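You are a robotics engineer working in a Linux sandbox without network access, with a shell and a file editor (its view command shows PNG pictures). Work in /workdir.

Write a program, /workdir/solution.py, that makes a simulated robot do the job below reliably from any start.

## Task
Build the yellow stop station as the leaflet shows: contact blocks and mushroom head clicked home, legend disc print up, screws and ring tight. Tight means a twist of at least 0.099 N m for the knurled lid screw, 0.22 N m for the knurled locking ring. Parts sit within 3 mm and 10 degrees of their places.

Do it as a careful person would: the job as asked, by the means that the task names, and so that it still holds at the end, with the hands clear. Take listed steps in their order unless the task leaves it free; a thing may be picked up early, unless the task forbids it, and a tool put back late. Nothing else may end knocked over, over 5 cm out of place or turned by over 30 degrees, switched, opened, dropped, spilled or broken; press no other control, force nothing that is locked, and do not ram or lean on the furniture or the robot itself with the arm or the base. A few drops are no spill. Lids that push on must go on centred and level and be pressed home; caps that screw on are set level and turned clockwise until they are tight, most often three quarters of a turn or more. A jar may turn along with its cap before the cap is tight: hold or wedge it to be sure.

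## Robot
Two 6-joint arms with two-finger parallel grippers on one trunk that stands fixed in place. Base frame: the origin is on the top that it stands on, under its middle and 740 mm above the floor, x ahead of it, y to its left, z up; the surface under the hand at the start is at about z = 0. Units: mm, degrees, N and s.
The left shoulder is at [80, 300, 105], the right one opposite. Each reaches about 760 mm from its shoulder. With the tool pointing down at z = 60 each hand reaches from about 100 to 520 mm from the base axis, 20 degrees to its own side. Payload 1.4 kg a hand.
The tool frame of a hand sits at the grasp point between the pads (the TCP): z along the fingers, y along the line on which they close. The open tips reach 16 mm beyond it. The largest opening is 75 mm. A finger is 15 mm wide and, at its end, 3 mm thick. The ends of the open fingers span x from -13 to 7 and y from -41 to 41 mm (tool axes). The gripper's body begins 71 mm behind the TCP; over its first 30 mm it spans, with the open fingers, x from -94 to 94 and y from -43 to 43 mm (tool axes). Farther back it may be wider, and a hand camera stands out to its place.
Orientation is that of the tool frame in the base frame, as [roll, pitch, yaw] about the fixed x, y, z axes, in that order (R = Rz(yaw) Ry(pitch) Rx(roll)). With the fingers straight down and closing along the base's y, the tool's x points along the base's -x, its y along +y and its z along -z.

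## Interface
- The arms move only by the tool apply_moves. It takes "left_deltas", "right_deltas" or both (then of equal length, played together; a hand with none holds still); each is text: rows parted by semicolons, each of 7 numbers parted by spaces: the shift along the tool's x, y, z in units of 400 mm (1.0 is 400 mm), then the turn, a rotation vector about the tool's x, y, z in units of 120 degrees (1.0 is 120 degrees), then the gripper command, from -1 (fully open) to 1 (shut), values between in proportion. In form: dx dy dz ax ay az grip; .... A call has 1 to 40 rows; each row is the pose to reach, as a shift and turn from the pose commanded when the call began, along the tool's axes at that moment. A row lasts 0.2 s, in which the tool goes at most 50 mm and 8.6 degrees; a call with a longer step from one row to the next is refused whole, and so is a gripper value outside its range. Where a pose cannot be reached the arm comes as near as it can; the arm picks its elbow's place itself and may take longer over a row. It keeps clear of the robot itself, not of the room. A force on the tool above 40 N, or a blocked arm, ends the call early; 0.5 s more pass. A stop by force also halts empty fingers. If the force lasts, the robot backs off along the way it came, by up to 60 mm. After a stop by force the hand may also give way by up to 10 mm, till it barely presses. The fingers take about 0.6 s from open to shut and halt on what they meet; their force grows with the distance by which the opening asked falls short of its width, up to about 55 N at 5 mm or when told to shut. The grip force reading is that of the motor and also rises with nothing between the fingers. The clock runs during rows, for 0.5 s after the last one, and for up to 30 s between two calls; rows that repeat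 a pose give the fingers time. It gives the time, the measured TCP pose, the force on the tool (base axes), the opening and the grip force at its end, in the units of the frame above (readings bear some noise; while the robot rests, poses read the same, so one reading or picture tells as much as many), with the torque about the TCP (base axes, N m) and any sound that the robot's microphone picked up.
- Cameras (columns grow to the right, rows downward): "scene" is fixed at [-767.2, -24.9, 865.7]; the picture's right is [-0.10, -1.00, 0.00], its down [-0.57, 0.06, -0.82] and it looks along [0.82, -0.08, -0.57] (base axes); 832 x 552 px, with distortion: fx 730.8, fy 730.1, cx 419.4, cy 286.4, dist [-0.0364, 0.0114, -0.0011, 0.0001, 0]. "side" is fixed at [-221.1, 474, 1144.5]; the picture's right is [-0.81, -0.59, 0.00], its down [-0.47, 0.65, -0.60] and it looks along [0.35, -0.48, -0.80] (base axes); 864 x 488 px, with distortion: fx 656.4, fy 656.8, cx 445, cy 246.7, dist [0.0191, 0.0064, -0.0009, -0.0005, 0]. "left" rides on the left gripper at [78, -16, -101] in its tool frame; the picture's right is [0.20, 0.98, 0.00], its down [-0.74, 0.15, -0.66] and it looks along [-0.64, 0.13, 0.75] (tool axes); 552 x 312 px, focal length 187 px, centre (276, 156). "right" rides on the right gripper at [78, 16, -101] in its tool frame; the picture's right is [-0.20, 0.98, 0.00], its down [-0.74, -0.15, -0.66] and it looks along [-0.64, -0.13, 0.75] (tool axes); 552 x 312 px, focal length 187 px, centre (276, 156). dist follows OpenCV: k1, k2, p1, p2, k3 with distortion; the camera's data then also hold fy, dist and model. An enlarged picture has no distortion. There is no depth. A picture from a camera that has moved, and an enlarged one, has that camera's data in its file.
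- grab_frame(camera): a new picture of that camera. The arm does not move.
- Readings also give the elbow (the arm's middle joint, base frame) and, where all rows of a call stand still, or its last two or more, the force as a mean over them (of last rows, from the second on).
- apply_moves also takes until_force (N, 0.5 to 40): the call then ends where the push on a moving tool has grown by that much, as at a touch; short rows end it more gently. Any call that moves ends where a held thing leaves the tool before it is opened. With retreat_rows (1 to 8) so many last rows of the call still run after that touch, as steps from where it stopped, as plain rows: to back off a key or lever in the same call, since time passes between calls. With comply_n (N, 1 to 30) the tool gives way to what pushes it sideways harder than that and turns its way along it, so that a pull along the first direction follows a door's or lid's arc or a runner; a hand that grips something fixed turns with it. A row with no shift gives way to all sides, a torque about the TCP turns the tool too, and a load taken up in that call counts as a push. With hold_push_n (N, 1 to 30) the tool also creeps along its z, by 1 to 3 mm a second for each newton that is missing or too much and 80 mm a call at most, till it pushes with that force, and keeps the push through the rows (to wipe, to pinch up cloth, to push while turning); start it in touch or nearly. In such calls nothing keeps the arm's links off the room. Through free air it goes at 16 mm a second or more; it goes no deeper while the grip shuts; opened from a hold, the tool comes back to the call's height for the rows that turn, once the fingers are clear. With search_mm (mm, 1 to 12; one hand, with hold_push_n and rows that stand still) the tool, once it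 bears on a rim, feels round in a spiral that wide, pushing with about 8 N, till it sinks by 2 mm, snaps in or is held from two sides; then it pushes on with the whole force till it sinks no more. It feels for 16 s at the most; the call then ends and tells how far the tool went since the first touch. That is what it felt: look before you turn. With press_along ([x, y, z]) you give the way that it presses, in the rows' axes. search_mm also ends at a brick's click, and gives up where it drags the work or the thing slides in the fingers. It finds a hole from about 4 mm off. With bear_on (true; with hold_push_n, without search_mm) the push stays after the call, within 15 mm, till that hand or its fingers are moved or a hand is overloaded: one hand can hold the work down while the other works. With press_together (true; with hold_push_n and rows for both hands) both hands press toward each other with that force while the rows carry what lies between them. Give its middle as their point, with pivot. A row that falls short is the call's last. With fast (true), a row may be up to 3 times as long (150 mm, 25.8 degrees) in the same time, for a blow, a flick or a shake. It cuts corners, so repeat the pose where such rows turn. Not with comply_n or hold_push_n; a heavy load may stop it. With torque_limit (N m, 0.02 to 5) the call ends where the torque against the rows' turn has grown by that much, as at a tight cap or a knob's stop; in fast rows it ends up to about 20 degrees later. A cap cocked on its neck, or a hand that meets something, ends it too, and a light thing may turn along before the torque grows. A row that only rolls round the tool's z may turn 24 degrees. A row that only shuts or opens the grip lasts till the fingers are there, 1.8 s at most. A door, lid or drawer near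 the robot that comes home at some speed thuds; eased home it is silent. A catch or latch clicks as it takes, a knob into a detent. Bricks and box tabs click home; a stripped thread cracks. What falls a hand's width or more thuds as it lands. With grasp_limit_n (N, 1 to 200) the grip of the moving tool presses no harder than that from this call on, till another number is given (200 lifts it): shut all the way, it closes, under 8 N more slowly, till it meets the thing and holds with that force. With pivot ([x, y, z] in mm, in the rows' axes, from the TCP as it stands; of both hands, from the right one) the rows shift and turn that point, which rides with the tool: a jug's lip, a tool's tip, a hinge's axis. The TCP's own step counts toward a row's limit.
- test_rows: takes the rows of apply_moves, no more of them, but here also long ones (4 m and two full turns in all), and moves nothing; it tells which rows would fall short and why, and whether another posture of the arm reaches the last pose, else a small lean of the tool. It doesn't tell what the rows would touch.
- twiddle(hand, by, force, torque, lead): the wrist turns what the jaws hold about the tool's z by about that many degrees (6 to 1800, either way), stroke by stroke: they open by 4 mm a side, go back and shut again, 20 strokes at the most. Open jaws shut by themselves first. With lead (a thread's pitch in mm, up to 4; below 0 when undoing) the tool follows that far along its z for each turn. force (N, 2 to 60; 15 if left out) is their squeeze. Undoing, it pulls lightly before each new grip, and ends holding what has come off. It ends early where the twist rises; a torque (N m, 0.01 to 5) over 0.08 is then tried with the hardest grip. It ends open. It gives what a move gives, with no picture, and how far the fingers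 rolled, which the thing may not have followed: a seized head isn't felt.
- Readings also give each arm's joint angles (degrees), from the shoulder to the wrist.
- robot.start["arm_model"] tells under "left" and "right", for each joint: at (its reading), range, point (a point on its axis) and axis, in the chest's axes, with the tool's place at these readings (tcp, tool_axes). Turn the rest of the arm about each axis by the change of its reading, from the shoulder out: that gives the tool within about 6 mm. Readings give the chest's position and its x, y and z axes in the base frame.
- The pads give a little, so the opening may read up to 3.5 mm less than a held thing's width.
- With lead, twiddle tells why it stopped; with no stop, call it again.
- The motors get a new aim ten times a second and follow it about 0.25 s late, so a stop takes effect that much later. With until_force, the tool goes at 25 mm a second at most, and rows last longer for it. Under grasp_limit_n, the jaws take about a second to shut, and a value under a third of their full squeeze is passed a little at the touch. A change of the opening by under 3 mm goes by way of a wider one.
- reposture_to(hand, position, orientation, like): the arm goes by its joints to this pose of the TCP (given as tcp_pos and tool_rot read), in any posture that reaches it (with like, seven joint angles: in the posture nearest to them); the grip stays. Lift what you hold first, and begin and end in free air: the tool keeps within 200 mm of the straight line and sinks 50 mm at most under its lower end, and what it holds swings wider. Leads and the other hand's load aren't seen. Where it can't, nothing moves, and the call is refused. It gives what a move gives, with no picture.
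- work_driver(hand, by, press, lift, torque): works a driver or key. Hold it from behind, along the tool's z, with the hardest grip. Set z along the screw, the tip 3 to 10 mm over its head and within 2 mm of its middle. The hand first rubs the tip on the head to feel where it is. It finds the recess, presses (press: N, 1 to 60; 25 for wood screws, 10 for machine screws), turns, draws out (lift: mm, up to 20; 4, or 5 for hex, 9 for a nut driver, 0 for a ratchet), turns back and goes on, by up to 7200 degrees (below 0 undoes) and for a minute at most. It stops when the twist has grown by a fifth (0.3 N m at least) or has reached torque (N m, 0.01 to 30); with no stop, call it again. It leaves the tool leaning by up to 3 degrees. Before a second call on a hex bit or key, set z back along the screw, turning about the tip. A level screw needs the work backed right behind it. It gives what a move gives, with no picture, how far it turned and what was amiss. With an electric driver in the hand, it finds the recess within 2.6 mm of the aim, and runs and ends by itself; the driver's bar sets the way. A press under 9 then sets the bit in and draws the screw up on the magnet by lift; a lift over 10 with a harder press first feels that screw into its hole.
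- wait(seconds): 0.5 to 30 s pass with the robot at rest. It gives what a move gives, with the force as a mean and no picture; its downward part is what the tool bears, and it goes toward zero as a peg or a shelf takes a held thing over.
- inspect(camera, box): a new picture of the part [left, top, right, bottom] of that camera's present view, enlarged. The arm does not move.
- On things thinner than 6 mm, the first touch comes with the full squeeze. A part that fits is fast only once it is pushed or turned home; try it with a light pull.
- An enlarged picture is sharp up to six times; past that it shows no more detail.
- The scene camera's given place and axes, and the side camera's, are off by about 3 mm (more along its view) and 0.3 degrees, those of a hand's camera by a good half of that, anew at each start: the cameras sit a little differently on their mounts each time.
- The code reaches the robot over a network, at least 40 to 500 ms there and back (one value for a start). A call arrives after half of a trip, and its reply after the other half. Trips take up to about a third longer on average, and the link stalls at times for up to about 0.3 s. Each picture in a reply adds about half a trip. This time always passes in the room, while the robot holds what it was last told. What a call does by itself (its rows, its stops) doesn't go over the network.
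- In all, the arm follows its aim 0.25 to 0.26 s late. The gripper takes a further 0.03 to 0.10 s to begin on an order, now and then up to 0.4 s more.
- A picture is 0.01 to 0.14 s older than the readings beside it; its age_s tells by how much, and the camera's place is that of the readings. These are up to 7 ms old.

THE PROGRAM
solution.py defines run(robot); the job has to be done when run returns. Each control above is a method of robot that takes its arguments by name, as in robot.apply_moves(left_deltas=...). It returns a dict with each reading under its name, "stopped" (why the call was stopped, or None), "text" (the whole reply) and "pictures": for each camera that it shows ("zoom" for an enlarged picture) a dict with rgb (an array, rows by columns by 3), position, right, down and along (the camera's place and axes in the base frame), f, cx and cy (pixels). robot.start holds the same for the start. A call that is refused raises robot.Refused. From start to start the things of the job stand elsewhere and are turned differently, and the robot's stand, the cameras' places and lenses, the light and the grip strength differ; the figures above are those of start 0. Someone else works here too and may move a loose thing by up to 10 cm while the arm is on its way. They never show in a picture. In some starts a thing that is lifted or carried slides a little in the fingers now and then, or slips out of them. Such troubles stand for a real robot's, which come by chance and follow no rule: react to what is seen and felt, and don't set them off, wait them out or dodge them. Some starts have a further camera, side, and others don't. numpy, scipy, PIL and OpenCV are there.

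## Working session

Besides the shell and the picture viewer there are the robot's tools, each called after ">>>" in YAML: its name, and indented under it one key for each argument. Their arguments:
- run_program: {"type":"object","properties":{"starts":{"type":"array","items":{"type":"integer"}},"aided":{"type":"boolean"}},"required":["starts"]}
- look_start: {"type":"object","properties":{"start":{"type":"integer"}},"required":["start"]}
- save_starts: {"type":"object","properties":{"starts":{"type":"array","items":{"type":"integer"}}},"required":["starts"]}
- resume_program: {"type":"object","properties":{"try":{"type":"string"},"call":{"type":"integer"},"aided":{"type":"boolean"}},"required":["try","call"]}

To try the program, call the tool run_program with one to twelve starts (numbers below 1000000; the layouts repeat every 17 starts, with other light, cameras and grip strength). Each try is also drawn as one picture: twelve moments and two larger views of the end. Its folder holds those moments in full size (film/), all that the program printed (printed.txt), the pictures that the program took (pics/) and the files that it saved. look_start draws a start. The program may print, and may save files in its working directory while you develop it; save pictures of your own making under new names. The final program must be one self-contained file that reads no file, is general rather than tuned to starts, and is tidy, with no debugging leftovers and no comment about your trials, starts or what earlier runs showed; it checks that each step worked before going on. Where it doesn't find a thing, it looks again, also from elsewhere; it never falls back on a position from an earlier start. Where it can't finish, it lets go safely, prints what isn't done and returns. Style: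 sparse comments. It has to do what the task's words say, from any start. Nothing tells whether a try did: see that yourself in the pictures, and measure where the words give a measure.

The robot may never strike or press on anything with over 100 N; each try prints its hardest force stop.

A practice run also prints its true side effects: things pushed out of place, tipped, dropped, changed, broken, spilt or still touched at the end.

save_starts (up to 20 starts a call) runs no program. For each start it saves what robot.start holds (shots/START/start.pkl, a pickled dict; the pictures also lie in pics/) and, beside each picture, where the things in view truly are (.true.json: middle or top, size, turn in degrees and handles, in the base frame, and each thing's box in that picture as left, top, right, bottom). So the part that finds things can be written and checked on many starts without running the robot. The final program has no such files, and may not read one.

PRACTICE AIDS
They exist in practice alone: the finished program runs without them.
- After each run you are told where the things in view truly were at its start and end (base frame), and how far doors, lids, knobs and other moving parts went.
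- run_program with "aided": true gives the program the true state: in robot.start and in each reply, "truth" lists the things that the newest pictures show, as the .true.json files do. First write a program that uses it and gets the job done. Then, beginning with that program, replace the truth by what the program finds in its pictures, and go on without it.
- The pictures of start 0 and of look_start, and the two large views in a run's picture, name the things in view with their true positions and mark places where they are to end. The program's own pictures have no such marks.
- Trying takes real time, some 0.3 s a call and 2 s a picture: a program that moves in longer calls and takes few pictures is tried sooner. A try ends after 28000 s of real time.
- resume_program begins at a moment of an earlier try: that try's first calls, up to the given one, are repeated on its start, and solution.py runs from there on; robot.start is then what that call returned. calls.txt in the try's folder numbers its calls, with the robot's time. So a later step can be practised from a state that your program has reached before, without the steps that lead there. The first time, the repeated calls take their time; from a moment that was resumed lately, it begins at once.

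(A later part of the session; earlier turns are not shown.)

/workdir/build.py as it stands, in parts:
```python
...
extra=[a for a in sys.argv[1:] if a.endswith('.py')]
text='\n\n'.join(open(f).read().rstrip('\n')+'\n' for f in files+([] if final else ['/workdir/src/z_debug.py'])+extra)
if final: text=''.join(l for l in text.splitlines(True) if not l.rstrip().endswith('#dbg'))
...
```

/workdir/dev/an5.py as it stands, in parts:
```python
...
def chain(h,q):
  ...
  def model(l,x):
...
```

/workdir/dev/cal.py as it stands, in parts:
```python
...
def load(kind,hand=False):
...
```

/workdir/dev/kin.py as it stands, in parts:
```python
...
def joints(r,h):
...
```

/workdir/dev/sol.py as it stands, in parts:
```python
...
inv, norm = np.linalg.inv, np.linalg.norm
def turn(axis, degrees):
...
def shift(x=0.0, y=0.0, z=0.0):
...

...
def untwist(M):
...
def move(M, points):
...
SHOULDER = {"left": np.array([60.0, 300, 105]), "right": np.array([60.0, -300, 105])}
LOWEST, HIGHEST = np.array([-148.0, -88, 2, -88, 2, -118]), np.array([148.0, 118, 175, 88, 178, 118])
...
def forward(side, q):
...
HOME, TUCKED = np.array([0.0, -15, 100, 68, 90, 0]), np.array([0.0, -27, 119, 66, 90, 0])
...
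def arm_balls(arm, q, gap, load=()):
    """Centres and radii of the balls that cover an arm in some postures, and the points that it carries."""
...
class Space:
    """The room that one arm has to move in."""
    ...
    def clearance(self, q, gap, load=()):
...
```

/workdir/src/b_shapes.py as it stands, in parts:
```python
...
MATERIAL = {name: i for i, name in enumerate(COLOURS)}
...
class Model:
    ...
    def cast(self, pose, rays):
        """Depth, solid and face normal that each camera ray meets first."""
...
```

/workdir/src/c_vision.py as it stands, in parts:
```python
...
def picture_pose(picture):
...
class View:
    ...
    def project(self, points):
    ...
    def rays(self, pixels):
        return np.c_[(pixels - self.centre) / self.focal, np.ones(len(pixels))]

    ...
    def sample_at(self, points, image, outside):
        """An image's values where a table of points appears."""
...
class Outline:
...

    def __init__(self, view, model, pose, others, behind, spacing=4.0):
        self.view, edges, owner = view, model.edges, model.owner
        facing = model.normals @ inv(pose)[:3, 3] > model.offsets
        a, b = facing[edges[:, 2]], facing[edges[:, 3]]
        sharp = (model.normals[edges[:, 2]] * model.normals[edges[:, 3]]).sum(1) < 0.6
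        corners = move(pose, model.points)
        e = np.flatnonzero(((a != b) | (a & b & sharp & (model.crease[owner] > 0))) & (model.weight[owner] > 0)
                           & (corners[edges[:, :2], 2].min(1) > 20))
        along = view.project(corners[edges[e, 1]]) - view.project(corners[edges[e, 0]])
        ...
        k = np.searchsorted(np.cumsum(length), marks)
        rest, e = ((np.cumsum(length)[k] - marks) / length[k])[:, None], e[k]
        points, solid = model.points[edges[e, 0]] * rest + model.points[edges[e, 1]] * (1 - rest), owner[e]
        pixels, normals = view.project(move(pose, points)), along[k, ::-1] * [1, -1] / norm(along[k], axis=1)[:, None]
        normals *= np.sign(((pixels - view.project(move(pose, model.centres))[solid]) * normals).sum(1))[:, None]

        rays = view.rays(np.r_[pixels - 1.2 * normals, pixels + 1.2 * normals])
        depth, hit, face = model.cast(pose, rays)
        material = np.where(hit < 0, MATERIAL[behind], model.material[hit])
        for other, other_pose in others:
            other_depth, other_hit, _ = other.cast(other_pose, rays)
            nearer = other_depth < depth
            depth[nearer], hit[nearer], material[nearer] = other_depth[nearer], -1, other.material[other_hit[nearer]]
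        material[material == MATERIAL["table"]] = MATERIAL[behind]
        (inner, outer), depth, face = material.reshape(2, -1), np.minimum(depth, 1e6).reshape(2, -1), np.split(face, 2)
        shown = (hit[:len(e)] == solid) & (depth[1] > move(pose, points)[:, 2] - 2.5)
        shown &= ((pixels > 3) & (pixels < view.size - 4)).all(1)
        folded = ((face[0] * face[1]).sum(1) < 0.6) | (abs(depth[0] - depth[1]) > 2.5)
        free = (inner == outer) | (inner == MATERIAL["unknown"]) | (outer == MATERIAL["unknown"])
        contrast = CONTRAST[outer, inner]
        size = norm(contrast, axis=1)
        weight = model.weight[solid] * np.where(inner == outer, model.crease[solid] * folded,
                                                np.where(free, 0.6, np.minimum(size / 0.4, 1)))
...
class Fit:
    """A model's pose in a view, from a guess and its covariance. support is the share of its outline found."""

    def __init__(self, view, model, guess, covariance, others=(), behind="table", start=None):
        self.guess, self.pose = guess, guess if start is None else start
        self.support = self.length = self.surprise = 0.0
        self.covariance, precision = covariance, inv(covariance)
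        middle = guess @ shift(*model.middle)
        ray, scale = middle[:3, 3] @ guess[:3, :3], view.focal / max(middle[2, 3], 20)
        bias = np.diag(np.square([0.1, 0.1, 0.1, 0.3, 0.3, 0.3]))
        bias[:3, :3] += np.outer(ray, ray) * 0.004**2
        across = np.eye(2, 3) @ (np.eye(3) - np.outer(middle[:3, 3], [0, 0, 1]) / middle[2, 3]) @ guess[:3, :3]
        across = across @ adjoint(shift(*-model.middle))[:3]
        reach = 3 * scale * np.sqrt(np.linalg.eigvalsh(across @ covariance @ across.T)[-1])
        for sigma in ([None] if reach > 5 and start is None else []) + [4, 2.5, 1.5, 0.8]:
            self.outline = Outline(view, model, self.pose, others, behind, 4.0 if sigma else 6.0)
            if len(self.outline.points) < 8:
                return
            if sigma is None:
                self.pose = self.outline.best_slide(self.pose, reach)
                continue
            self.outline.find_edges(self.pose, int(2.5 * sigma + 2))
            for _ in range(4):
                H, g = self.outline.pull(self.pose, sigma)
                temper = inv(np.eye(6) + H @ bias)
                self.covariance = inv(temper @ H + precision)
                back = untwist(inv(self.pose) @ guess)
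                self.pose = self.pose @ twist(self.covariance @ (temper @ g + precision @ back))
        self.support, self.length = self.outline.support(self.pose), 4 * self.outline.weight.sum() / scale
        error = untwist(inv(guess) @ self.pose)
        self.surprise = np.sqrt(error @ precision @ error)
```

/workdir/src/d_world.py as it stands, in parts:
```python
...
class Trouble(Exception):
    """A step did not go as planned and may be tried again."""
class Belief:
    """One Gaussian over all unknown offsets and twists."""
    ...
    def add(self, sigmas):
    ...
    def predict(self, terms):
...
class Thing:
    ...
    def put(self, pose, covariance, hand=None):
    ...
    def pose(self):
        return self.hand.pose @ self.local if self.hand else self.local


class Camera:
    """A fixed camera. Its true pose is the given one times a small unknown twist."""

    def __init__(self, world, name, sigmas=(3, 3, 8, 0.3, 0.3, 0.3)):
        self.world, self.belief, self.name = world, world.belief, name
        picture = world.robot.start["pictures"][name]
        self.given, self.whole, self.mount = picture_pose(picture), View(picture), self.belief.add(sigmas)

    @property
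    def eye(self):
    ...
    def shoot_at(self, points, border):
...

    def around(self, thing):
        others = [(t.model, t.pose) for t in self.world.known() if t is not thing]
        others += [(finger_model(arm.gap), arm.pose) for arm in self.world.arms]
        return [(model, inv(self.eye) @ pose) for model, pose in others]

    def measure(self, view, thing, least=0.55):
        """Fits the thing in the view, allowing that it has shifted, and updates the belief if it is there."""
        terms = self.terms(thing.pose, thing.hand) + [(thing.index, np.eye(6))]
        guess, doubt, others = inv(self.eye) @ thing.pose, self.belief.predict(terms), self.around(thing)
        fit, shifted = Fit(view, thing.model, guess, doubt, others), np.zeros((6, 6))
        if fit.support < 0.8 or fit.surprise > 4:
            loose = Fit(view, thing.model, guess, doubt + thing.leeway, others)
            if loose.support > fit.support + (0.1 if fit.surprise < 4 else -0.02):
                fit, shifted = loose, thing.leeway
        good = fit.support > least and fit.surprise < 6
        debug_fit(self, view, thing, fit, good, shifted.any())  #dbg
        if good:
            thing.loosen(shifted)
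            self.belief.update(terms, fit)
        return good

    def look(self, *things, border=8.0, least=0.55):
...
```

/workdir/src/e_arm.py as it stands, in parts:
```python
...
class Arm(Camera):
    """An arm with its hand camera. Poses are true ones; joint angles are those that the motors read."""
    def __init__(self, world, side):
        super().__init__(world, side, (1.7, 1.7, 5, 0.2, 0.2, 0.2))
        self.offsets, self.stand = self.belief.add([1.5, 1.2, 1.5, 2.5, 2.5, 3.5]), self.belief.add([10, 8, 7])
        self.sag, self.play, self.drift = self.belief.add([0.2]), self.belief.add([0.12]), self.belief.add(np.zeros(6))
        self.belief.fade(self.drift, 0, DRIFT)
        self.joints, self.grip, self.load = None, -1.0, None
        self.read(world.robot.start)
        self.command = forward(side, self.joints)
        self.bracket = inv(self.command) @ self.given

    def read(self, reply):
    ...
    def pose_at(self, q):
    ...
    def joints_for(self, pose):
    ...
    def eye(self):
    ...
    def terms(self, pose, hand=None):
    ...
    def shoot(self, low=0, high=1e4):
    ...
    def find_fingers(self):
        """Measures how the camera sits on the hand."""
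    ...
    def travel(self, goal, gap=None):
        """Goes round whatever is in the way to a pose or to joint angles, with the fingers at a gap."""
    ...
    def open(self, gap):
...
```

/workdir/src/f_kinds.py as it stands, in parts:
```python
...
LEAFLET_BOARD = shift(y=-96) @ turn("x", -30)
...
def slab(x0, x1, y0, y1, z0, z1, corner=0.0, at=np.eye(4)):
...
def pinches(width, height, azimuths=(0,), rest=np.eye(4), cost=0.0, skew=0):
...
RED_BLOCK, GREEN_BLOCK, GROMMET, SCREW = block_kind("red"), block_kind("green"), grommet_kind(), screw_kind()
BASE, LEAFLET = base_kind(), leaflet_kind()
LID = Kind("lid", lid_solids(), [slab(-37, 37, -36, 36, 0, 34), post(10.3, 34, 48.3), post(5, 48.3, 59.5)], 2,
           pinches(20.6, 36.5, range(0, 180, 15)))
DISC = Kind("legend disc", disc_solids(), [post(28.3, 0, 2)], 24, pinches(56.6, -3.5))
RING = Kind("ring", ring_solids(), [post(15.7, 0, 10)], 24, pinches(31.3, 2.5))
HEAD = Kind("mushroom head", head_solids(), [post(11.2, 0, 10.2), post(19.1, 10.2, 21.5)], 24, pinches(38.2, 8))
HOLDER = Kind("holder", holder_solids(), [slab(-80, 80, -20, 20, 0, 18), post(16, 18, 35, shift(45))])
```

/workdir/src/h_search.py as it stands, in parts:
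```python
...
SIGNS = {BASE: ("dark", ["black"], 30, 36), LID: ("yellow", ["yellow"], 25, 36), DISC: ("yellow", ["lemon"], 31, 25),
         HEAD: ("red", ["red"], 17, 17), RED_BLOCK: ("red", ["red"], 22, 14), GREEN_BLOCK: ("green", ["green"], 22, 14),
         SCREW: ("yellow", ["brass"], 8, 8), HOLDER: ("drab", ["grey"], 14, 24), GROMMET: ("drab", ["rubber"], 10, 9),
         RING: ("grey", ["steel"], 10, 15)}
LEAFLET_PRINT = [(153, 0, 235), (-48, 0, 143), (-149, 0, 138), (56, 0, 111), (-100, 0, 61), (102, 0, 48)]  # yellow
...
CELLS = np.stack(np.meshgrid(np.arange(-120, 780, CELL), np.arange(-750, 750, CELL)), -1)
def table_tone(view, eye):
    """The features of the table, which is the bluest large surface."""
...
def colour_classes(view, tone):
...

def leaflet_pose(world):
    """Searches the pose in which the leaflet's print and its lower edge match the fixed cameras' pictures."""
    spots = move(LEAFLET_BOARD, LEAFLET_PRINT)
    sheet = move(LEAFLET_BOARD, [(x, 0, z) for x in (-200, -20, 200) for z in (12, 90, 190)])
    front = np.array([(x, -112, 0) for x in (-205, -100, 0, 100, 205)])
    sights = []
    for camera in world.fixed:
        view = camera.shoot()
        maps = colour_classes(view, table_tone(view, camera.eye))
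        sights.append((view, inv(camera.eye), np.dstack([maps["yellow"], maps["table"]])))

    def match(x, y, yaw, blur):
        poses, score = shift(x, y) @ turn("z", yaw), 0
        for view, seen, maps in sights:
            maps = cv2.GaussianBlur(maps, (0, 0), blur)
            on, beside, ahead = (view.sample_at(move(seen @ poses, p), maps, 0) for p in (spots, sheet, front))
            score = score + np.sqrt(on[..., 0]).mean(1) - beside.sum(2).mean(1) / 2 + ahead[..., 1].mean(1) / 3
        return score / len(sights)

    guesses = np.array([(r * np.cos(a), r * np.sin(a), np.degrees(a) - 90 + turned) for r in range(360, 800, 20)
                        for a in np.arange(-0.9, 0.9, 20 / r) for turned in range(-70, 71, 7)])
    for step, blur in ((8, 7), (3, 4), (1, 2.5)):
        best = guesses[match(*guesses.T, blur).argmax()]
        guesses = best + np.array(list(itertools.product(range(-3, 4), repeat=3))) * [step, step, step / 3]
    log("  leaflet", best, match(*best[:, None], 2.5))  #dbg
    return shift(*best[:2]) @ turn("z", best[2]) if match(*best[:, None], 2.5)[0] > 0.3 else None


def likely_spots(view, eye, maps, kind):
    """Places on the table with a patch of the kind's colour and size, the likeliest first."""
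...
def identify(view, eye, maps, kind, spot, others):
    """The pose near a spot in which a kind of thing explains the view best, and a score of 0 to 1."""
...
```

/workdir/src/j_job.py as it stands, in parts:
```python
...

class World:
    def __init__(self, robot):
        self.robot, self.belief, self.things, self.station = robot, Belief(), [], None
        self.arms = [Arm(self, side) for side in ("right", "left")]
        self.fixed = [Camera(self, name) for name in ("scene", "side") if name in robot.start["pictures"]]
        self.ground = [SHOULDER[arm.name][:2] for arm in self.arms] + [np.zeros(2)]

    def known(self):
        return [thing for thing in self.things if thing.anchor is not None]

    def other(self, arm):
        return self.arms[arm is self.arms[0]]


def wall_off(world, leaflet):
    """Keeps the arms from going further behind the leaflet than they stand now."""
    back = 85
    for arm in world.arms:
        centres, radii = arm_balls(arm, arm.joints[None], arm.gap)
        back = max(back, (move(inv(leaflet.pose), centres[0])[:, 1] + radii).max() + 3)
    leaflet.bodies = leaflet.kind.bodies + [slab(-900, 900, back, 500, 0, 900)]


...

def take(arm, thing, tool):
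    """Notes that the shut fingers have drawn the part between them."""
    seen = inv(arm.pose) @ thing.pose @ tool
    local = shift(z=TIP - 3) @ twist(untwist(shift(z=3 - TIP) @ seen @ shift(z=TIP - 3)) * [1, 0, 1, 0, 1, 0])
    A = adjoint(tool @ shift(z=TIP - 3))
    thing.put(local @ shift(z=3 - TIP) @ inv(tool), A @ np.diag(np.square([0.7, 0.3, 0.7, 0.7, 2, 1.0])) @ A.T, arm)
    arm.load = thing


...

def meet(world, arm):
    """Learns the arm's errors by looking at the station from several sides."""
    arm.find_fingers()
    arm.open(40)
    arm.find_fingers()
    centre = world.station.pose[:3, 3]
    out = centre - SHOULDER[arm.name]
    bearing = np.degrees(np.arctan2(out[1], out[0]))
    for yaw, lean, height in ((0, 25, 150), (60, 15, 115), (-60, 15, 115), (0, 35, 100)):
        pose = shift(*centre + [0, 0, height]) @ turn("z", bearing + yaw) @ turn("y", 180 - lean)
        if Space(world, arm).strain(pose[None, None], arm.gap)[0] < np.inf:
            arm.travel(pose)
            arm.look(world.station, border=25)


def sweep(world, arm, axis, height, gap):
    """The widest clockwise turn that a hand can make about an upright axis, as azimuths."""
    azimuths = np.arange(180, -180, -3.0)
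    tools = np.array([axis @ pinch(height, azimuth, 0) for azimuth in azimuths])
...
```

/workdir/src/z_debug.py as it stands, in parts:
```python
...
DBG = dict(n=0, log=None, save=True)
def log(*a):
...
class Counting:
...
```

```bash
cd /workdir && . dev/env.sh && python3 - <<'EOF'
p='src/h_search.py';s=open(p).read()
s=s.replace('''def leaflet_pose(world):
    """Searches the pose in which the leaflet's print and its lower edge match the fixed cameras' pictures."""''','''def leaflet_pose(cameras):
    """Searches the pose in which the leaflet's print and its lower edge match what the cameras show."""''')
s=s.replace("for camera in world.fixed:\n        view = camera.shoot()\n        maps = colour","for camera in cameras:\n        view = camera.shoot()\n        maps = colour")
s=s.replace('''        poses, score = shift(x, y) @ turn("z", yaw), 0
''','''        poses, scores = shift(x, y) @ turn("z", yaw), []
''').replace('''            score = score + np.sqrt(on[..., 0]).mean(1) - beside.sum(2).mean(1) / 2 + ahead[..., 1].mean(1) / 3
        return score / len(sights)
''','''            scores.append(np.sqrt(on[..., 0]).mean(1) - beside.sum(2).mean(1) / 2 + ahead[..., 1].mean(1) / 3)
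        return np.array(scores)
''').replace("guesses[match(*guesses.T, blur).argmax()]","guesses[(np.maximum(match(*guesses.T, blur), 0)**2).sum(0).argmax()]")
s=s.replace("match(*best[:, None], 2.5)[0] > 0.3","match(*best[:, None], 2.5).max() > 0.75").replace('log("  leaflet", best, match(*best[:, None], 2.5))','log("  leaflet", best, match(*best[:, None], 2.5).ravel())')
s+='''

def recognise(camera, kind, spot):
    """Takes a close picture of a spot. If a thing of that kind is there, it is measured and returned."""
    view = camera.shoot_at([spot], 25 + norm(kind.model.points - kind.model.middle, axis=1).max())
    things = [t for t in camera.world.things if t.kind is kind and not t.hand]
    near = [t for t in things if t.anchor is not None and norm((t.middle - spot)[:2]) < 3 * camera.doubt(t) + 25]
    maps, others = colour_classes(view, camera.tone), camera.around(*near)
    pose, merit = identify(view, camera.eye, maps, kind, spot, others)
    debug_recognise(camera, view, kind, spot, others, pose, merit)  #dbg
    rivals = [other for other in (HEAD, RED_BLOCK) if other is not kind and SIGNS[kind][0] == "red"]
    if merit < 0.72 or any(identify(view, camera.eye, maps, other, spot, others)[1] > merit for other in rivals):
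        return None
    middle = move(pose, [kind.model.middle])[0]
    near = [t for t in near if norm((t.middle - middle)[:2]) < 3 * camera.doubt(t) + 12]
    for thing in sorted(near, key=lambda t: norm(t.middle - middle)) + [t for t in things if t.anchor is None]:
        if thing.anchor is not None:
            pose = max(pose @ kind.turns, key=lambda M: np.trace(inv(M) @ thing.pose))
        if thing.anchor is None or norm(untwist(inv(pose) @ thing.pose)[3:]) > 25:
            pose = levelled(kind, pose)
            thing.put(pose, spread(pose, 40, 0.2, 0.1, 20))
        if camera.measure(view, thing, start=pose):
            return thing
        thing.anchor = None
        return None


def levelled(kind, pose):
    """The nearest pose in which a kind of thing rests on the table."""
    rest = max(kind.rests, key=lambda rest: max(((pose @ kind.turns)[:, 2, :3]) @ rest[2, :3]))
    pose = max(pose @ kind.turns, key=lambda M: M[2, :3] @ rest[2, :3]) @ inv(rest)
    return shift(*pose[:2, 3]) @ turn("z", np.degrees(np.arctan2(pose[1, 0], pose[0, 0]))) @ rest


def scan(camera):
    """Forgets the things that the camera shows to be gone, and looks for those that are missing."""
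    world, view = camera.world, camera.shoot()
    camera.tone = table_tone(view, camera.eye)
    maps = colour_classes(view, camera.tone)
    for thing in world.known():
        if thing.kind in SIGNS and thing.kind is not RING and not thing.hand:
            points = thing.middle + (3 * camera.doubt(thing) + 3) * (np.indices((5, 5, 5)).reshape(3, 1, -1).T / 2 - 1)
            if view.sample_at(move(inv(camera.eye), points), maps["table"], 0).min() > 0.9:
                log("  GONE", thing.kind.name, thing.middle, camera.name)  #dbg
                thing.anchor = None
    for kind in SIGNS:
        things, tries = [t for t in world.things if t.kind is kind and not t.hand], 3
        for spot in likely_spots(view, camera.eye, maps, kind):
            if tries == 0 or all(t.anchor is not None and camera.doubt(t) < 2.5 for t in things):
                break
            way = (spot - camera.eye[:3, 3]) @ camera.eye[:3, :3]
            covers = [model.cast(pose, way[None])[1][0] >= 0 for model, pose in camera.around(
                *(t for t in world.known() if t.kind in SIGNS and camera.doubt(t) >= 2.5))]
            if not any(covers) and recognise(camera, kind, spot) is None:
                tries -= 1
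'''
open(p,'w').write(s)

p='src/d_world.py';s=open(p).read()
s=s.replace('''        return self.hand.pose @ self.local if self.hand else self.local
''','''        return self.hand.pose @ self.local if self.hand else self.local

    @property
    def middle(self):
        return move(self.pose, [self.model.middle])[0]
''')
s=s.replace('''    def around(self, thing):
        others = [(t.model, t.pose) for t in self.world.known() if t is not thing]''','''    def doubt(self, thing):
        """By how many mm a thing may appear beside where it is expected."""
        spread = self.belief.predict(self.terms(thing.pose, thing.hand) + [(thing.index, np.eye(6))])[:3, :3]
        ray = inv(thing.pose)[:3] @ self.eye[:, 3]
        return np.sqrt(np.trace(spread) - ray @ spread @ ray / (ray @ ray))

    def around(self, *things):
        """Models and poses in the view of all but these things."""
        others = [(t.model, t.pose) for t in self.world.known() if t not in things]''')
s=s.replace('''def measure(self, view, thing, least=0.55):''','''def measure(self, view, thing, least=0.55, start=None):''')
s=s.replace('''        fit, shifted = Fit(view, thing.model, guess, doubt, others), np.zeros((6, 6))
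        if fit.support < 0.8 or fit.surprise > 4:
            loose = Fit(view, thing.model, guess, doubt + thing.leeway, others)''','''        start = None if start is None else inv(self.eye) @ start
        fit, shifted = Fit(view, thing.model, guess, doubt, others, start=start), np.zeros((6, 6))
        if fit.support < 0.8 or fit.surprise > 4:
            loose = Fit(view, thing.model, guess, doubt + thing.leeway, others, start=start)''')
s=s.replace('''self.given, self.whole, self.mount = picture_pose(picture), View(picture), self.belief.add(sigmas)
''','''self.given, self.whole, self.mount = picture_pose(picture), View(picture), self.belief.add(sigmas)
        self.tone = None
''')
open(p,'w').write(s)
p='src/c_vision.py';s=open(p).read()
s=s.replace('''def __init__(self, view, model, pose, others, behind, spacing=4.0):''','''def __init__(self, view, model, pose, others, spacing):''')
s=s.replace('MATERIAL[behind], model.material[hit])','MATERIAL["table"], model.material[hit])').replace('''        material[material == MATERIAL["table"]] = MATERIAL[behind]
''','').replace(', others=(), behind="table", start=None',', others=(), start=None').replace("others, behind, 4.0 if","others, 4.0 if")
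s=s.replace("(pixels - self.centre) / self.focal, np.ones","(np.asarray(pixels) - self.centre) / self.focal, np.ones")
open(p,'w').write(s)
p='src/f_kinds.py';s=open(p).read()
s=s.replace('''pinches(56.6, -3.5))''','''pinches(56.6, -3.5), (shift(z=30),))''')
open(p,'w').write(s)
open('src/z_debug.py','a').write('''def debug_recognise(cam, view, kind, spot, others, pose, merit):
    log('    rec', cam.name, kind.name, spot, 'merit %.2f' % merit, '' if pose is None else pose[:3, 3])
    if DBG.get('rec'):
        os.makedirs('rec', exist_ok=True); DBG['r'] = DBG.get('r', 0) + 1
        pic = dict(rgb=view.rgb, f=view.focal, cx=view.centre[0] + .5, cy=view.centre[1] + .5)
        pickle.dump((cam.name, pic, cam.eye, cam.tone, kind.name, spot, [([(s.points, s.material, s.weight, s.crease) for s in m.solids], p) for m, p in others[-2:]], merit), open('rec/%03d.pkl' % DBG['r'], 'wb'))
''')
p='src/j_job.py';s=open(p).read()
a=s.index('def wall_off');b=s.index('def take')
s=s[:a]+s[b:]
a=s.index('def meet');b=s.index('def sweep')
s=s[:a]+s[b:]
a=s.index('class World');b=s.index('def take')
s=s[:a]+s[b:]
open(p,'w').write(s)
open('src/i_survey.py','w').write('''# ---------------------------------------------------------------------------------------------- looking round

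PARTS = [BASE, LID, DISC, HEAD, RED_BLOCK, RED_BLOCK, GREEN_BLOCK, SCREW, SCREW, GROMMET, GROMMET, RING, HOLDER]
LOOKOUTS = np.array([(0, -15, 100, 85, 90, 0), (0, 8, 78, 80, 90, 0), (0, 25, 55, 75, 90, 0), (0, -5, 98, 87, 90, 100),
                     (0, -5, 98, 87, 90, -100)], float)
SWING = np.eye(6)[0]


class World:
    def __init__(self, robot):
        self.robot, self.belief = robot, Belief()
        self.arms = [Arm(self, side) for side in ("right", "left")]
        self.fixed = [Camera(self, name) for name in ("scene", "side") if name in robot.start["pictures"]]
        self.things = [Thing(self.belief, kind) for kind in PARTS + [LEAFLET]]
        self.station, self.leaflet = self.things[0], self.things[-1]
        self.ground = [SHOULDER[arm.name][:2] for arm in self.arms] + [np.zeros(2)]
        self.visited = [arm_balls(arm, arm.joints[None], arm.gap) for arm in self.arms]

    def known(self):
        return [thing for thing in self.things if thing.anchor is not None]

    def other(self, arm):
        return self.arms[arm is self.arms[0]]


def find_leaflet(world, cameras):
    """Places the leaflet, and a wall behind it that keeps the arms from going further than where they began."""
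    pose = leaflet_pose(cameras)
    if pose is not None:
        back = max([85] + [(move(inv(pose), balls[0])[:, 1] + radii).max() + 3 for balls, radii in world.visited])
        world.leaflet.put(pose, np.eye(6))
        world.leaflet.bodies = LEAFLET.bodies + [slab(-900, 900, back, 500, 0, 900)]
    return pose is not None


def park(arm, swings=range(30, -31, -6)):
    """Tucks an arm in, then swings it as far aside as there is room."""
    goals = TUCKED + np.outer(np.r_[arm.joints[0], np.multiply(swings, np.sign(SHOULDER[arm.name][1]))], SWING)
    room = Space(arm.world, arm).clearance(goals, arm.gap)
    for goal in [goals[0]] * int(room[0] > 10) + [goals[1 + room[1:].argmax()]]:
        if abs(arm.joints - goal).max() > 7:
            arm.travel(goal)


def sight(arm, q, points):
    """How well the hand camera would show each point from each posture, from 0 to 1."""
    tools = np.array([arm.pose_at(joints) for joints in q])
    X = move(inv(tools @ arm.bracket), points)
    u, v = np.moveaxis(arm.whole.project(X) / arm.whole.size * 2 - 1, -1, 0)
    return (abs(u) < 0.85) * (v > -0.85) * (v < np.where(abs(u) < 0.5, -0.15, 0.5)) * np.exp(-norm(X, axis=2) / 350)


def lookouts(world, points, count):
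    """Moves the hands to one posture after another that shows most of the points not seen yet, and yields them."""
    wanted = np.ones(len(points))
    postures = np.array([q + swing * SWING for q in LOOKOUTS for swing in range(-90, 91, 15)])
    for _ in range(count):
        gains = np.array([sight(arm, postures, points) * (1 if arm.met else 0.5) for arm in world.arms])
        gains *= np.array([Space(world, arm).clearance(postures, 75) > 18 for arm in world.arms])[..., None]
        gains *= (forward("right", postures)[:, 2, 3] > 105)[:, None]
        side, k = np.unravel_index((gains @ wanted).argmax(), gains.shape[:2])
        wanted *= 1 - np.minimum(2.2 * gains[side, k], 0.9)
        world.arms[side].travel(postures[k], 75)
        yield world.arms[side]


def search(world, things, near=None):
    """Looks from one place after another until the things are found."""
    points = np.insert(CELLS[::12, ::12].reshape(-1, 2), 2, 10, 1)
    reach = np.min([norm(points - SHOULDER[arm.name], axis=1) for arm in world.arms], 0)
    points = points[(reach < 700) & (points[:, 0] > -20) & (norm(points - world.station.middle, axis=1) < 480
                                                           if world.station.anchor is not None else True)]
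    if world.leaflet.anchor is not None:
        points = points[move(inv(world.leaflet.pose), points)[:, 1] < 60]
    nearby = [] if near is None else lookouts(world, near + np.indices((5, 5, 1)).reshape(3, -1).T * 40.0 - [80, 80, 0], 2)
    for cameras in itertools.chain(([arm] for arm in nearby), [world.fixed],
                                   ([arm] + world.fixed[:k % 3] for k, arm in enumerate(lookouts(world, points, 9)))):
        for camera in cameras:
            if any(thing.anchor is None for thing in things):
                scan(camera)
        if all(thing.anchor is not None for thing in things):
            return True
    return False


def meet(world, arm, thing):
    """Learns an arm's errors by looking at a thing from several sides."""
    for gap in (75, 40):
        arm.open(gap)
        arm.find_fingers()
    out = thing.middle - SHOULDER[arm.name]
    for yaw, height in ((0, 130), (60, 100), (-60, 100), (0, 80)):
        poses = np.array([shift(*thing.middle[:2], height + thing.model.points[:, 2].max() / 2)
                          @ turn("z", np.degrees(np.arctan2(out[1], out[0]))) @ turn("y", 180 - lean)
                          @ turn("z", -yaw) for lean in (15, 30, 45, 60)])
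        q = arm.joints_for(poses)
        q = q[((q > LOWEST + 2) & (q < HIGHEST - 2)).all(1)]
        q = q[Space(world, arm).clearance(q, arm.gap) > 15]
        if len(q):
            arm.travel(q[0])
            scan(arm)
            if thing.anchor is None:
                raise Trouble(f"the {thing.kind.name} is not where it was")
            arm.look(thing, border=25)
    arm.met = True


def survey(world):
    if not find_leaflet(world, world.fixed):
        for arm in world.arms:
            park(arm, [-15])
        if not find_leaflet(world, world.fixed + world.arms):
            raise Trouble("the leaflet is not to be seen")
    for camera in world.fixed:
        scan(camera)
    for arm in world.arms:
        park(arm)
    if not search(world, [world.station]):
        raise Trouble("the base is not to be seen")
    arm = min(world.arms, key=lambda arm: norm(world.station.middle - SHOULDER[arm.name]))
    meet(world, arm, world.station)
    find_leaflet(world, world.fixed + list(lookouts(world, move(world.leaflet.pose @ LEAFLET_BOARD, LEAFLET_PRINT), 1)))
    search(world, world.things)
    world.ground += [thing.pose[:2, 3] for thing in world.known()]
''')
p='src/e_arm.py';s=open(p).read()
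s=s.replace("self.joints, self.grip, self.load = None, -1.0, None","self.joints, self.grip, self.load, self.met = None, -1.0, None, False")
open(p,'w').write(s)
EOF
cat > dev/stub.py <<'EOF'
KINDS={'stop station base':BASE,'stop station lid':LID,'red block':RED_BLOCK,'green block':GREEN_BLOCK,'cable grommet':GROMMET,'knurled lid screw':SCREW,'knurled locking ring':RING,'mushroom head':HEAD,'legend disc':DISC,'screw holder':HOLDER,'stop station leaflet':LEAFLET}
LAYOUTS=pickle.load(open('/workdir/dev/layouts.pkl','rb'))
def true_pose(t,kind):
    c=np.array(t['centre'],float)
    if kind is SCREW:
        R=turn('z',t['yaw'])@turn('x',90);c=c+R[:3,:3]@[0,0,10];return shift(c[0],c[1],7.7)@turn('z',t['yaw']-90)@turn('y',90)
    return shift(c[0],c[1],30 if kind is DISC else 0)@turn('z',t['yaw'])
def populate(w,layout):
    for t in LAYOUTS[layout]:
        k=KINDS[t['name']];th=[u for u in w.things if u.kind is k and u.anchor is None][0];P=true_pose(t,k);th.put(P,spread(P,1,.2,.1,1));w.ground.append(P[:2,3])
    P=w.leaflet.pose;back = max([85] + [(move(inv(P), balls[0])[:, 1] + radii).max() + 3 for balls, radii in w.visited])
    w.leaflet.bodies = LEAFLET.bodies + [slab(-900, 900, back, 500, 0, 900)]
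def compare(w):
    lay=int(os.getcwd().split('start')[-1])%17;out=[];T=[(KINDS[t['name']],true_pose(t,KINDS[t['name']])) for t in LAYOUTS[lay]]
    E=[P for k,P in T if k is BASE][0][:3,3]-w.station.pose[:3,3]
    for th in w.things:
        if th.anchor is None: out.append(th.kind.name+' MISSING');continue
        P=min([P for k,P in T if k is th.kind],key=lambda P:norm(P[:3,3]-th.pose[:3,3]));d=th.pose[:3,3]+E-P[:3,3]
        a=min(norm(untwist(inv(P@M)@th.pose)[3:]) for M in th.kind.turns)
        out.append('%s %.0f/%.0f%s'%(th.kind.name[:4],norm(d[:2]),a*(not th.kind.round or a>12),' WRONG' if norm(d[:2])>15 or a>15 else ''))
    log('SURVEY',lay,E.round(),'t=%.0f n=%d'%(w.arms[0].reply['clock'],w.robot.n),*out)
EOF
cat > dev/x5.py <<'EOF'
exec(open('/workdir/dev/stub.py').read())
def run(robot):
    robot=Counting(robot);DBG['rec']=True;w=World(robot);t0=time.process_time()
    if int(os.getcwd().split('start')[-1])%2==0: w.fixed=w.fixed[:1]
    try: survey(w)
    finally: compare(w);log('cpu',time.process_time()-t0)
EOF
python3 build.py dev/x5.py
```

```text
1525 lines
```

>>> run_program:
  starts: [14,3]
  aided: true

```text
start 14: the program crashed; ended at 8 s after 7 calls; force stops 0; side effects: none; picture: runs/022_start14/film.png
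truly, at the start (base frame, mm): stop station base middle [259.0, -305.0, 24.0], turned -130.0 degrees; cable grommet middle [270.0, -12.0, 10.0], turned -55.0 degrees; cable grommet middle [345.0, -13.0, 10.0], turned 134.0 degrees; stop station lid middle [381.0, -372.0, 30.0], turned -132.0 degrees; legend disc middle [524.0, -259.0, 31.0], turned -32.0 degrees; contact block middle [368.0, -108.0, 22.0], turned -14.0 degrees; contact block middle [370.0, -268.0, 22.0], turned 35.0 degrees; contact block middle [229.0, -155.0, 22.0], turned 169.0 degrees; knurled lid screw middle [604.0, -446.0, 8.0], turned -56.0 degrees; knurled lid screw middle [318.0, -183.0, 8.0], turned -49.0 degrees; knurled locking ring middle [488.0, -480.0, 5.0], turned -169.0 degrees; mushroom head middle [68.0, 92.0, 11.0], turned 28.0 degrees; screw holder middle [486.0, -235.0, 18.0], turned -32.0 degrees; stop station leaflet middle [603.0, -10.0, 133.0], turned -45.0 degrees
truly, at the end (base frame, mm): stop station base middle [259.0, -305.0, 24.0], turned -130.0 degrees; cable grommet middle [270.0, -12.0, 10.0], turned -55.0 degrees; cable grommet middle [345.0, -13.0, 10.0], turned 134.0 degrees; stop station lid middle [381.0, -372.0, 30.0], turned -132.0 degrees; legend disc middle [524.0, -259.0, 31.0], turned -32.0 degrees; contact block middle [368.0, -108.0, 22.0], turned -14.0 degrees; contact block middle [370.0, -268.0, 22.0], turned 35.0 degrees; contact block middle [229.0, -155.0, 22.0], turned 169.0 degrees; knurled lid screw middle [604.0, -446.0, 8.0], turned -56.0 degrees; knurled lid screw middle [318.0, -183.0, 8.0], turned -49.0 degrees; knurled locking ring middle [488.0, -480.0, 5.0], turned -169.0 degrees; mushroom head middle [68.0, 92.0, 11.0], turned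 28.0 degrees; screw holder middle [486.0, -235.0, 18.0], turned -32.0 degrees; stop station leaflet middle [603.0, -10.0, 133.0], turned -45.0 degrees
Traceback (most recent call last):
  File "solution.py", line 1524, in run
    try: survey(w)
         ~~~~~~^^^
  File "solution.py", line 1307, in survey
    raise Trouble("the leaflet is not to be seen")
<run_path>.Trouble: the leaflet is not to be seen

During handling of the above exception, another exception occurred:

Traceback (most recent call last):
  File "solution.py", line 1525, in run
    finally: compare(w);log('cpu',time.process_time()-t0)
             ~~~~~~~^^^
  File "<string>", line 15, in compare
  File "solution.py", line 492, in pose
    return self.hand.pose @ self.local if self.hand else self.local
                                                         ^^^^^^^^^^
  File "solution.py", line 486, in local
    self.anchor = self.anchor @ twist(self.belief.mean[self.index])
                  ~~~~~~~~~~~~^~~~~~~~~~~~~~~~~~~~~~~~~~~~~~~~~~~~~
ValueError: matmul: Input operand 0 does not have enough dimensions (has 0, gufunc core with signature (n?,k),(k,m?)->(n?,m?) requires 1)

start 3: the program ran to its end; ended at 98 s after 127 calls; force stops 0; side effects: none; picture: runs/022_start3/film.png
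truly, at the start (base frame, mm): stop station base middle [380.0, -214.0, 24.0], turned 47.0 degrees; cable grommet middle [440.0, -133.0, 10.0], turned -3.0 degrees; cable grommet middle [239.0, -36.0, 10.0], turned 127.0 degrees; stop station lid middle [459.0, -444.0, 30.0], turned 30.0 degrees; legend disc middle [576.0, -224.0, 31.0], turned -57.0 degrees; contact block middle [323.0, 17.0, 22.0], turned -90.0 degrees; contact block middle [230.0, -163.0, 22.0], turned 19.0 degrees; contact block middle [291.0, -38.0, 22.0], turned 157.0 degrees; knurled lid screw middle [443.0, -54.0, 8.0], turned 10.0 degrees; knurled lid screw middle [303.0, -128.0, 8.0], turned -99.0 degrees; knurled locking ring middle [608.0, -407.0, 5.0], turned 108.0 degrees; mushroom head middle [70.0, -77.0, 11.0], turned -7.0 degrees; screw holder middle [551.0, -186.0, 18.0], turned -57.0 degrees; stop station leaflet middle [563.0, 18.0, 133.0], turned -46.0 degrees
truly, at the end (base frame, mm): stop station base middle [380.0, -214.0, 24.0], turned 47.0 degrees; cable grommet middle [440.0, -133.0, 10.0], turned -3.0 degrees; cable grommet middle [239.0, -36.0, 10.0], turned 127.0 degrees; stop station lid middle [459.0, -444.0, 30.0], turned 30.0 degrees; legend disc middle [576.0, -224.0, 31.0], turned -57.0 degrees; contact block middle [323.0, 17.0, 22.0], turned -90.0 degrees; contact block middle [230.0, -163.0, 22.0], turned 19.0 degrees; contact block middle [291.0, -38.0, 22.0], turned 157.0 degrees; knurled lid screw middle [443.0, -54.0, 8.0], turned 10.0 degrees; knurled lid screw middle [303.0, -128.0, 8.0], turned -99.0 degrees; knurled locking ring middle [608.0, -407.0, 5.0], turned 108.0 degrees; mushroom head middle [70.0, -77.0, 11.0], turned -7.0 degrees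; screw holder middle [551.0, -186.0, 18.0], turned -57.0 degrees; stop station leaflet middle [563.0, 18.0, 133.0], turned -46.0 degrees
```

```bash
cd /workdir && for r in runs/022*; do grep -v ' ok s=0.[789]' $r/log.txt | cut -c1-250 | head -70;  tail -8 $r/printed.txt; done
```

```text
  leaflet [ 333.35 -234.47  -48.47] [0.46]
  leaflet [543.49 -36.99 -39.79] [0.01 0.69 0.26]
  File "<string>", line 15, in compare
  File "solution.py", line 492, in pose
    return self.hand.pose @ self.local if self.hand else self.local
                                                         ^^^^^^^^^^
  File "solution.py", line 486, in local
    self.anchor = self.anchor @ twist(self.belief.mean[self.index])
                  ~~~~~~~~~~~~^~~~~~~~~~~~~~~~~~~~~~~~~~~~~~~~~~~~~
ValueError: matmul: Input operand 0 does not have enough dimensions (has 0, gufunc core with signature (n?,k),(k,m?)->(n?,m?) requires 1)
  leaflet [564.77  16.   -45.36] [1.06 1.22]
    rec scene base [ 9.  3. 30.] merit 0.00 
    rec scene base [ 354. -207.   30.] merit 0.95 [ 378.14 -213.      0.  ]
    rec scene lid [ 444. -441.   25.] merit 0.87 [ 462.71 -443.37    0.02]
    rec scene legend disc [ 570. -228.   31.] merit 0.91 [ 581.15 -222.31   30.03]
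    rec scene mushroom head [ 69. -78.  17.] merit 0.93 [ 71.85 -77.23   0.  ]
    rec scene red block [282. -42.  22.] merit 0.95 [293.33 -37.77  -0.01]
    rec scene red block [315.  18.  22.] merit 0.92 [322.89  18.17  -0.02]
    rec scene green block [ 216. -159.   22.] merit 0.95 [ 230.22 -161.96    0.01]
    rec scene screw [ 285. -123.    8.] merit 0.91 [ 290.55 -124.62    7.69]
    rec scene screw [444. -69.   8.] merit 0.91 [442.4  -62.07   7.69]
    rec scene holder [ 45. 222.  14.] merit 0.00 
    rec scene holder [  45. -225.   14.] merit 0.00 
    rec scene holder [168.  51.  14.] merit 0.00 
    rec scene grommet [231. -36.  10.] merit 0.93 [236.19 -34.24   0.03]
    rec scene grommet [ 432. -132.   10.] merit 0.98 [ 437.58 -131.24    0.03]
    rec scene ring [-33.  21.  10.] merit 0.00 
    rec scene ring [-96. 243.  10.] merit 0.00 
    rec scene ring [ 27. -39.  10.] merit 0.00 
    rec side base [ 18. -45.  30.] merit 0.00 
    rec side base [ 366. -204.   30.] merit 0.94 [ 385.22 -220.95    0.04]
    rec side holder [  -9. -132.   14.] merit 0.00 
    rec side holder [  60. -216.   14.] merit 0.00 
    rec side holder [ 504. -537.   14.] merit 0.00 
    rec side ring [-120. -267.   10.] merit 0.00 
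    rec side ring [ 555. -198.   10.] merit 0.00 
    rec side ring [ 699. -750.   10.] merit 0.00 
    rec right base [ 399. -213.   30.] merit 0.70 [ 377.65 -209.17    0.09]
    rec right lid [ 441. -417.   25.] merit 0.00 
    rec right lid [ 567. -225.   25.] merit 0.00 
    rec right legend disc [ 432. -405.   31.] merit 0.00 
    rec right legend disc [ 552. -225.   31.] merit 0.78 [ 569.26 -220.44   29.95]
    rec right mushroom head [333.   9.  17.] merit 0.00 
    rec right red block [333.  15.  22.] merit 0.00 
    rec right red block [330.  -3.  22.] merit 0.00 
    rec right screw [444. -75.   8.] merit 0.95 [443.07 -68.17   7.62]
    rec right holder [ 597. -402.   14.] merit 0.00 
    rec right holder [ 678. -750.   14.] merit 0.00 
    rec right holder [ 777. -648.   14.] merit 0.00 
    rec right ring [ 684. -750.   10.] merit 0.00 
    rec right ring [ 777. -654.   10.] merit 0.00 
    rec right ring [ 513. -132.   10.] merit 0.00 
    rec right holder [ 552. -237.   14.] merit 0.71 [ 551.48 -186.62   -0.01]
    rec right holder [ 96. 201.  14.] merit 0.00 
    rec right holder [ 99. 258.  14.] merit 0.00 
    rec right ring [438. -54.  10.] merit 0.00 
    rec right ring [108. 396.  10.] merit 0.00 
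    rec right ring [ 594. -255.   10.] merit 0.00 
    rec right holder [ 192. -555.   14.] merit 0.00 
    rec right holder [ 504. -147.   14.] merit 0.00 
    rec right holder [ 543. -210.   14.] merit 0.71 [ 552.41 -189.76    0.02]
    rec right ring [ 222. -591.   10.] merit 0.00 
    rec right ring [ 516. -138.   10.] merit 0.00 
    rec right ring [ 552. -198.   10.] merit 0.00 
    rec right holder [ 594. -399.   14.] merit 0.00 
    rec right holder [ 777. -642.   14.] merit 0.00 
    rec right ring [ 777. -648.   10.] merit 0.00 
    rec right ring [ 675. -750.   10.] merit 0.00 
    rec right ring [ 615. -414.   10.] merit 0.88 [ 609.78 -408.05    0.03]
  leaflet [556.77  22.   -46.36] [0.8  1.17 1.04]
    rec scene holder [ 48. 219.  14.] merit 0.00 
    rec scene holder [171.  48.  14.] merit 0.00 
    rec scene holder [  45. -225.   14.] merit 0.00 
    rec side holder [ 552. -387.   14.] merit 0.00 
    rec side holder [  -9. -135.   14.] merit 0.00 
    rec side holder [  60. -216.   14.] merit 0.00 
    rec right base [ 357. -219.   30.] merit 0.90 [ 377.28 -215.06   -0.13]
    rec right holder [ 498. -147.   14.] merit 0.00 
    rec right holder [ 261. -153.   14.] merit 0.00 
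    rec right holder [ 777. -648.   14.] merit 0.00 
```

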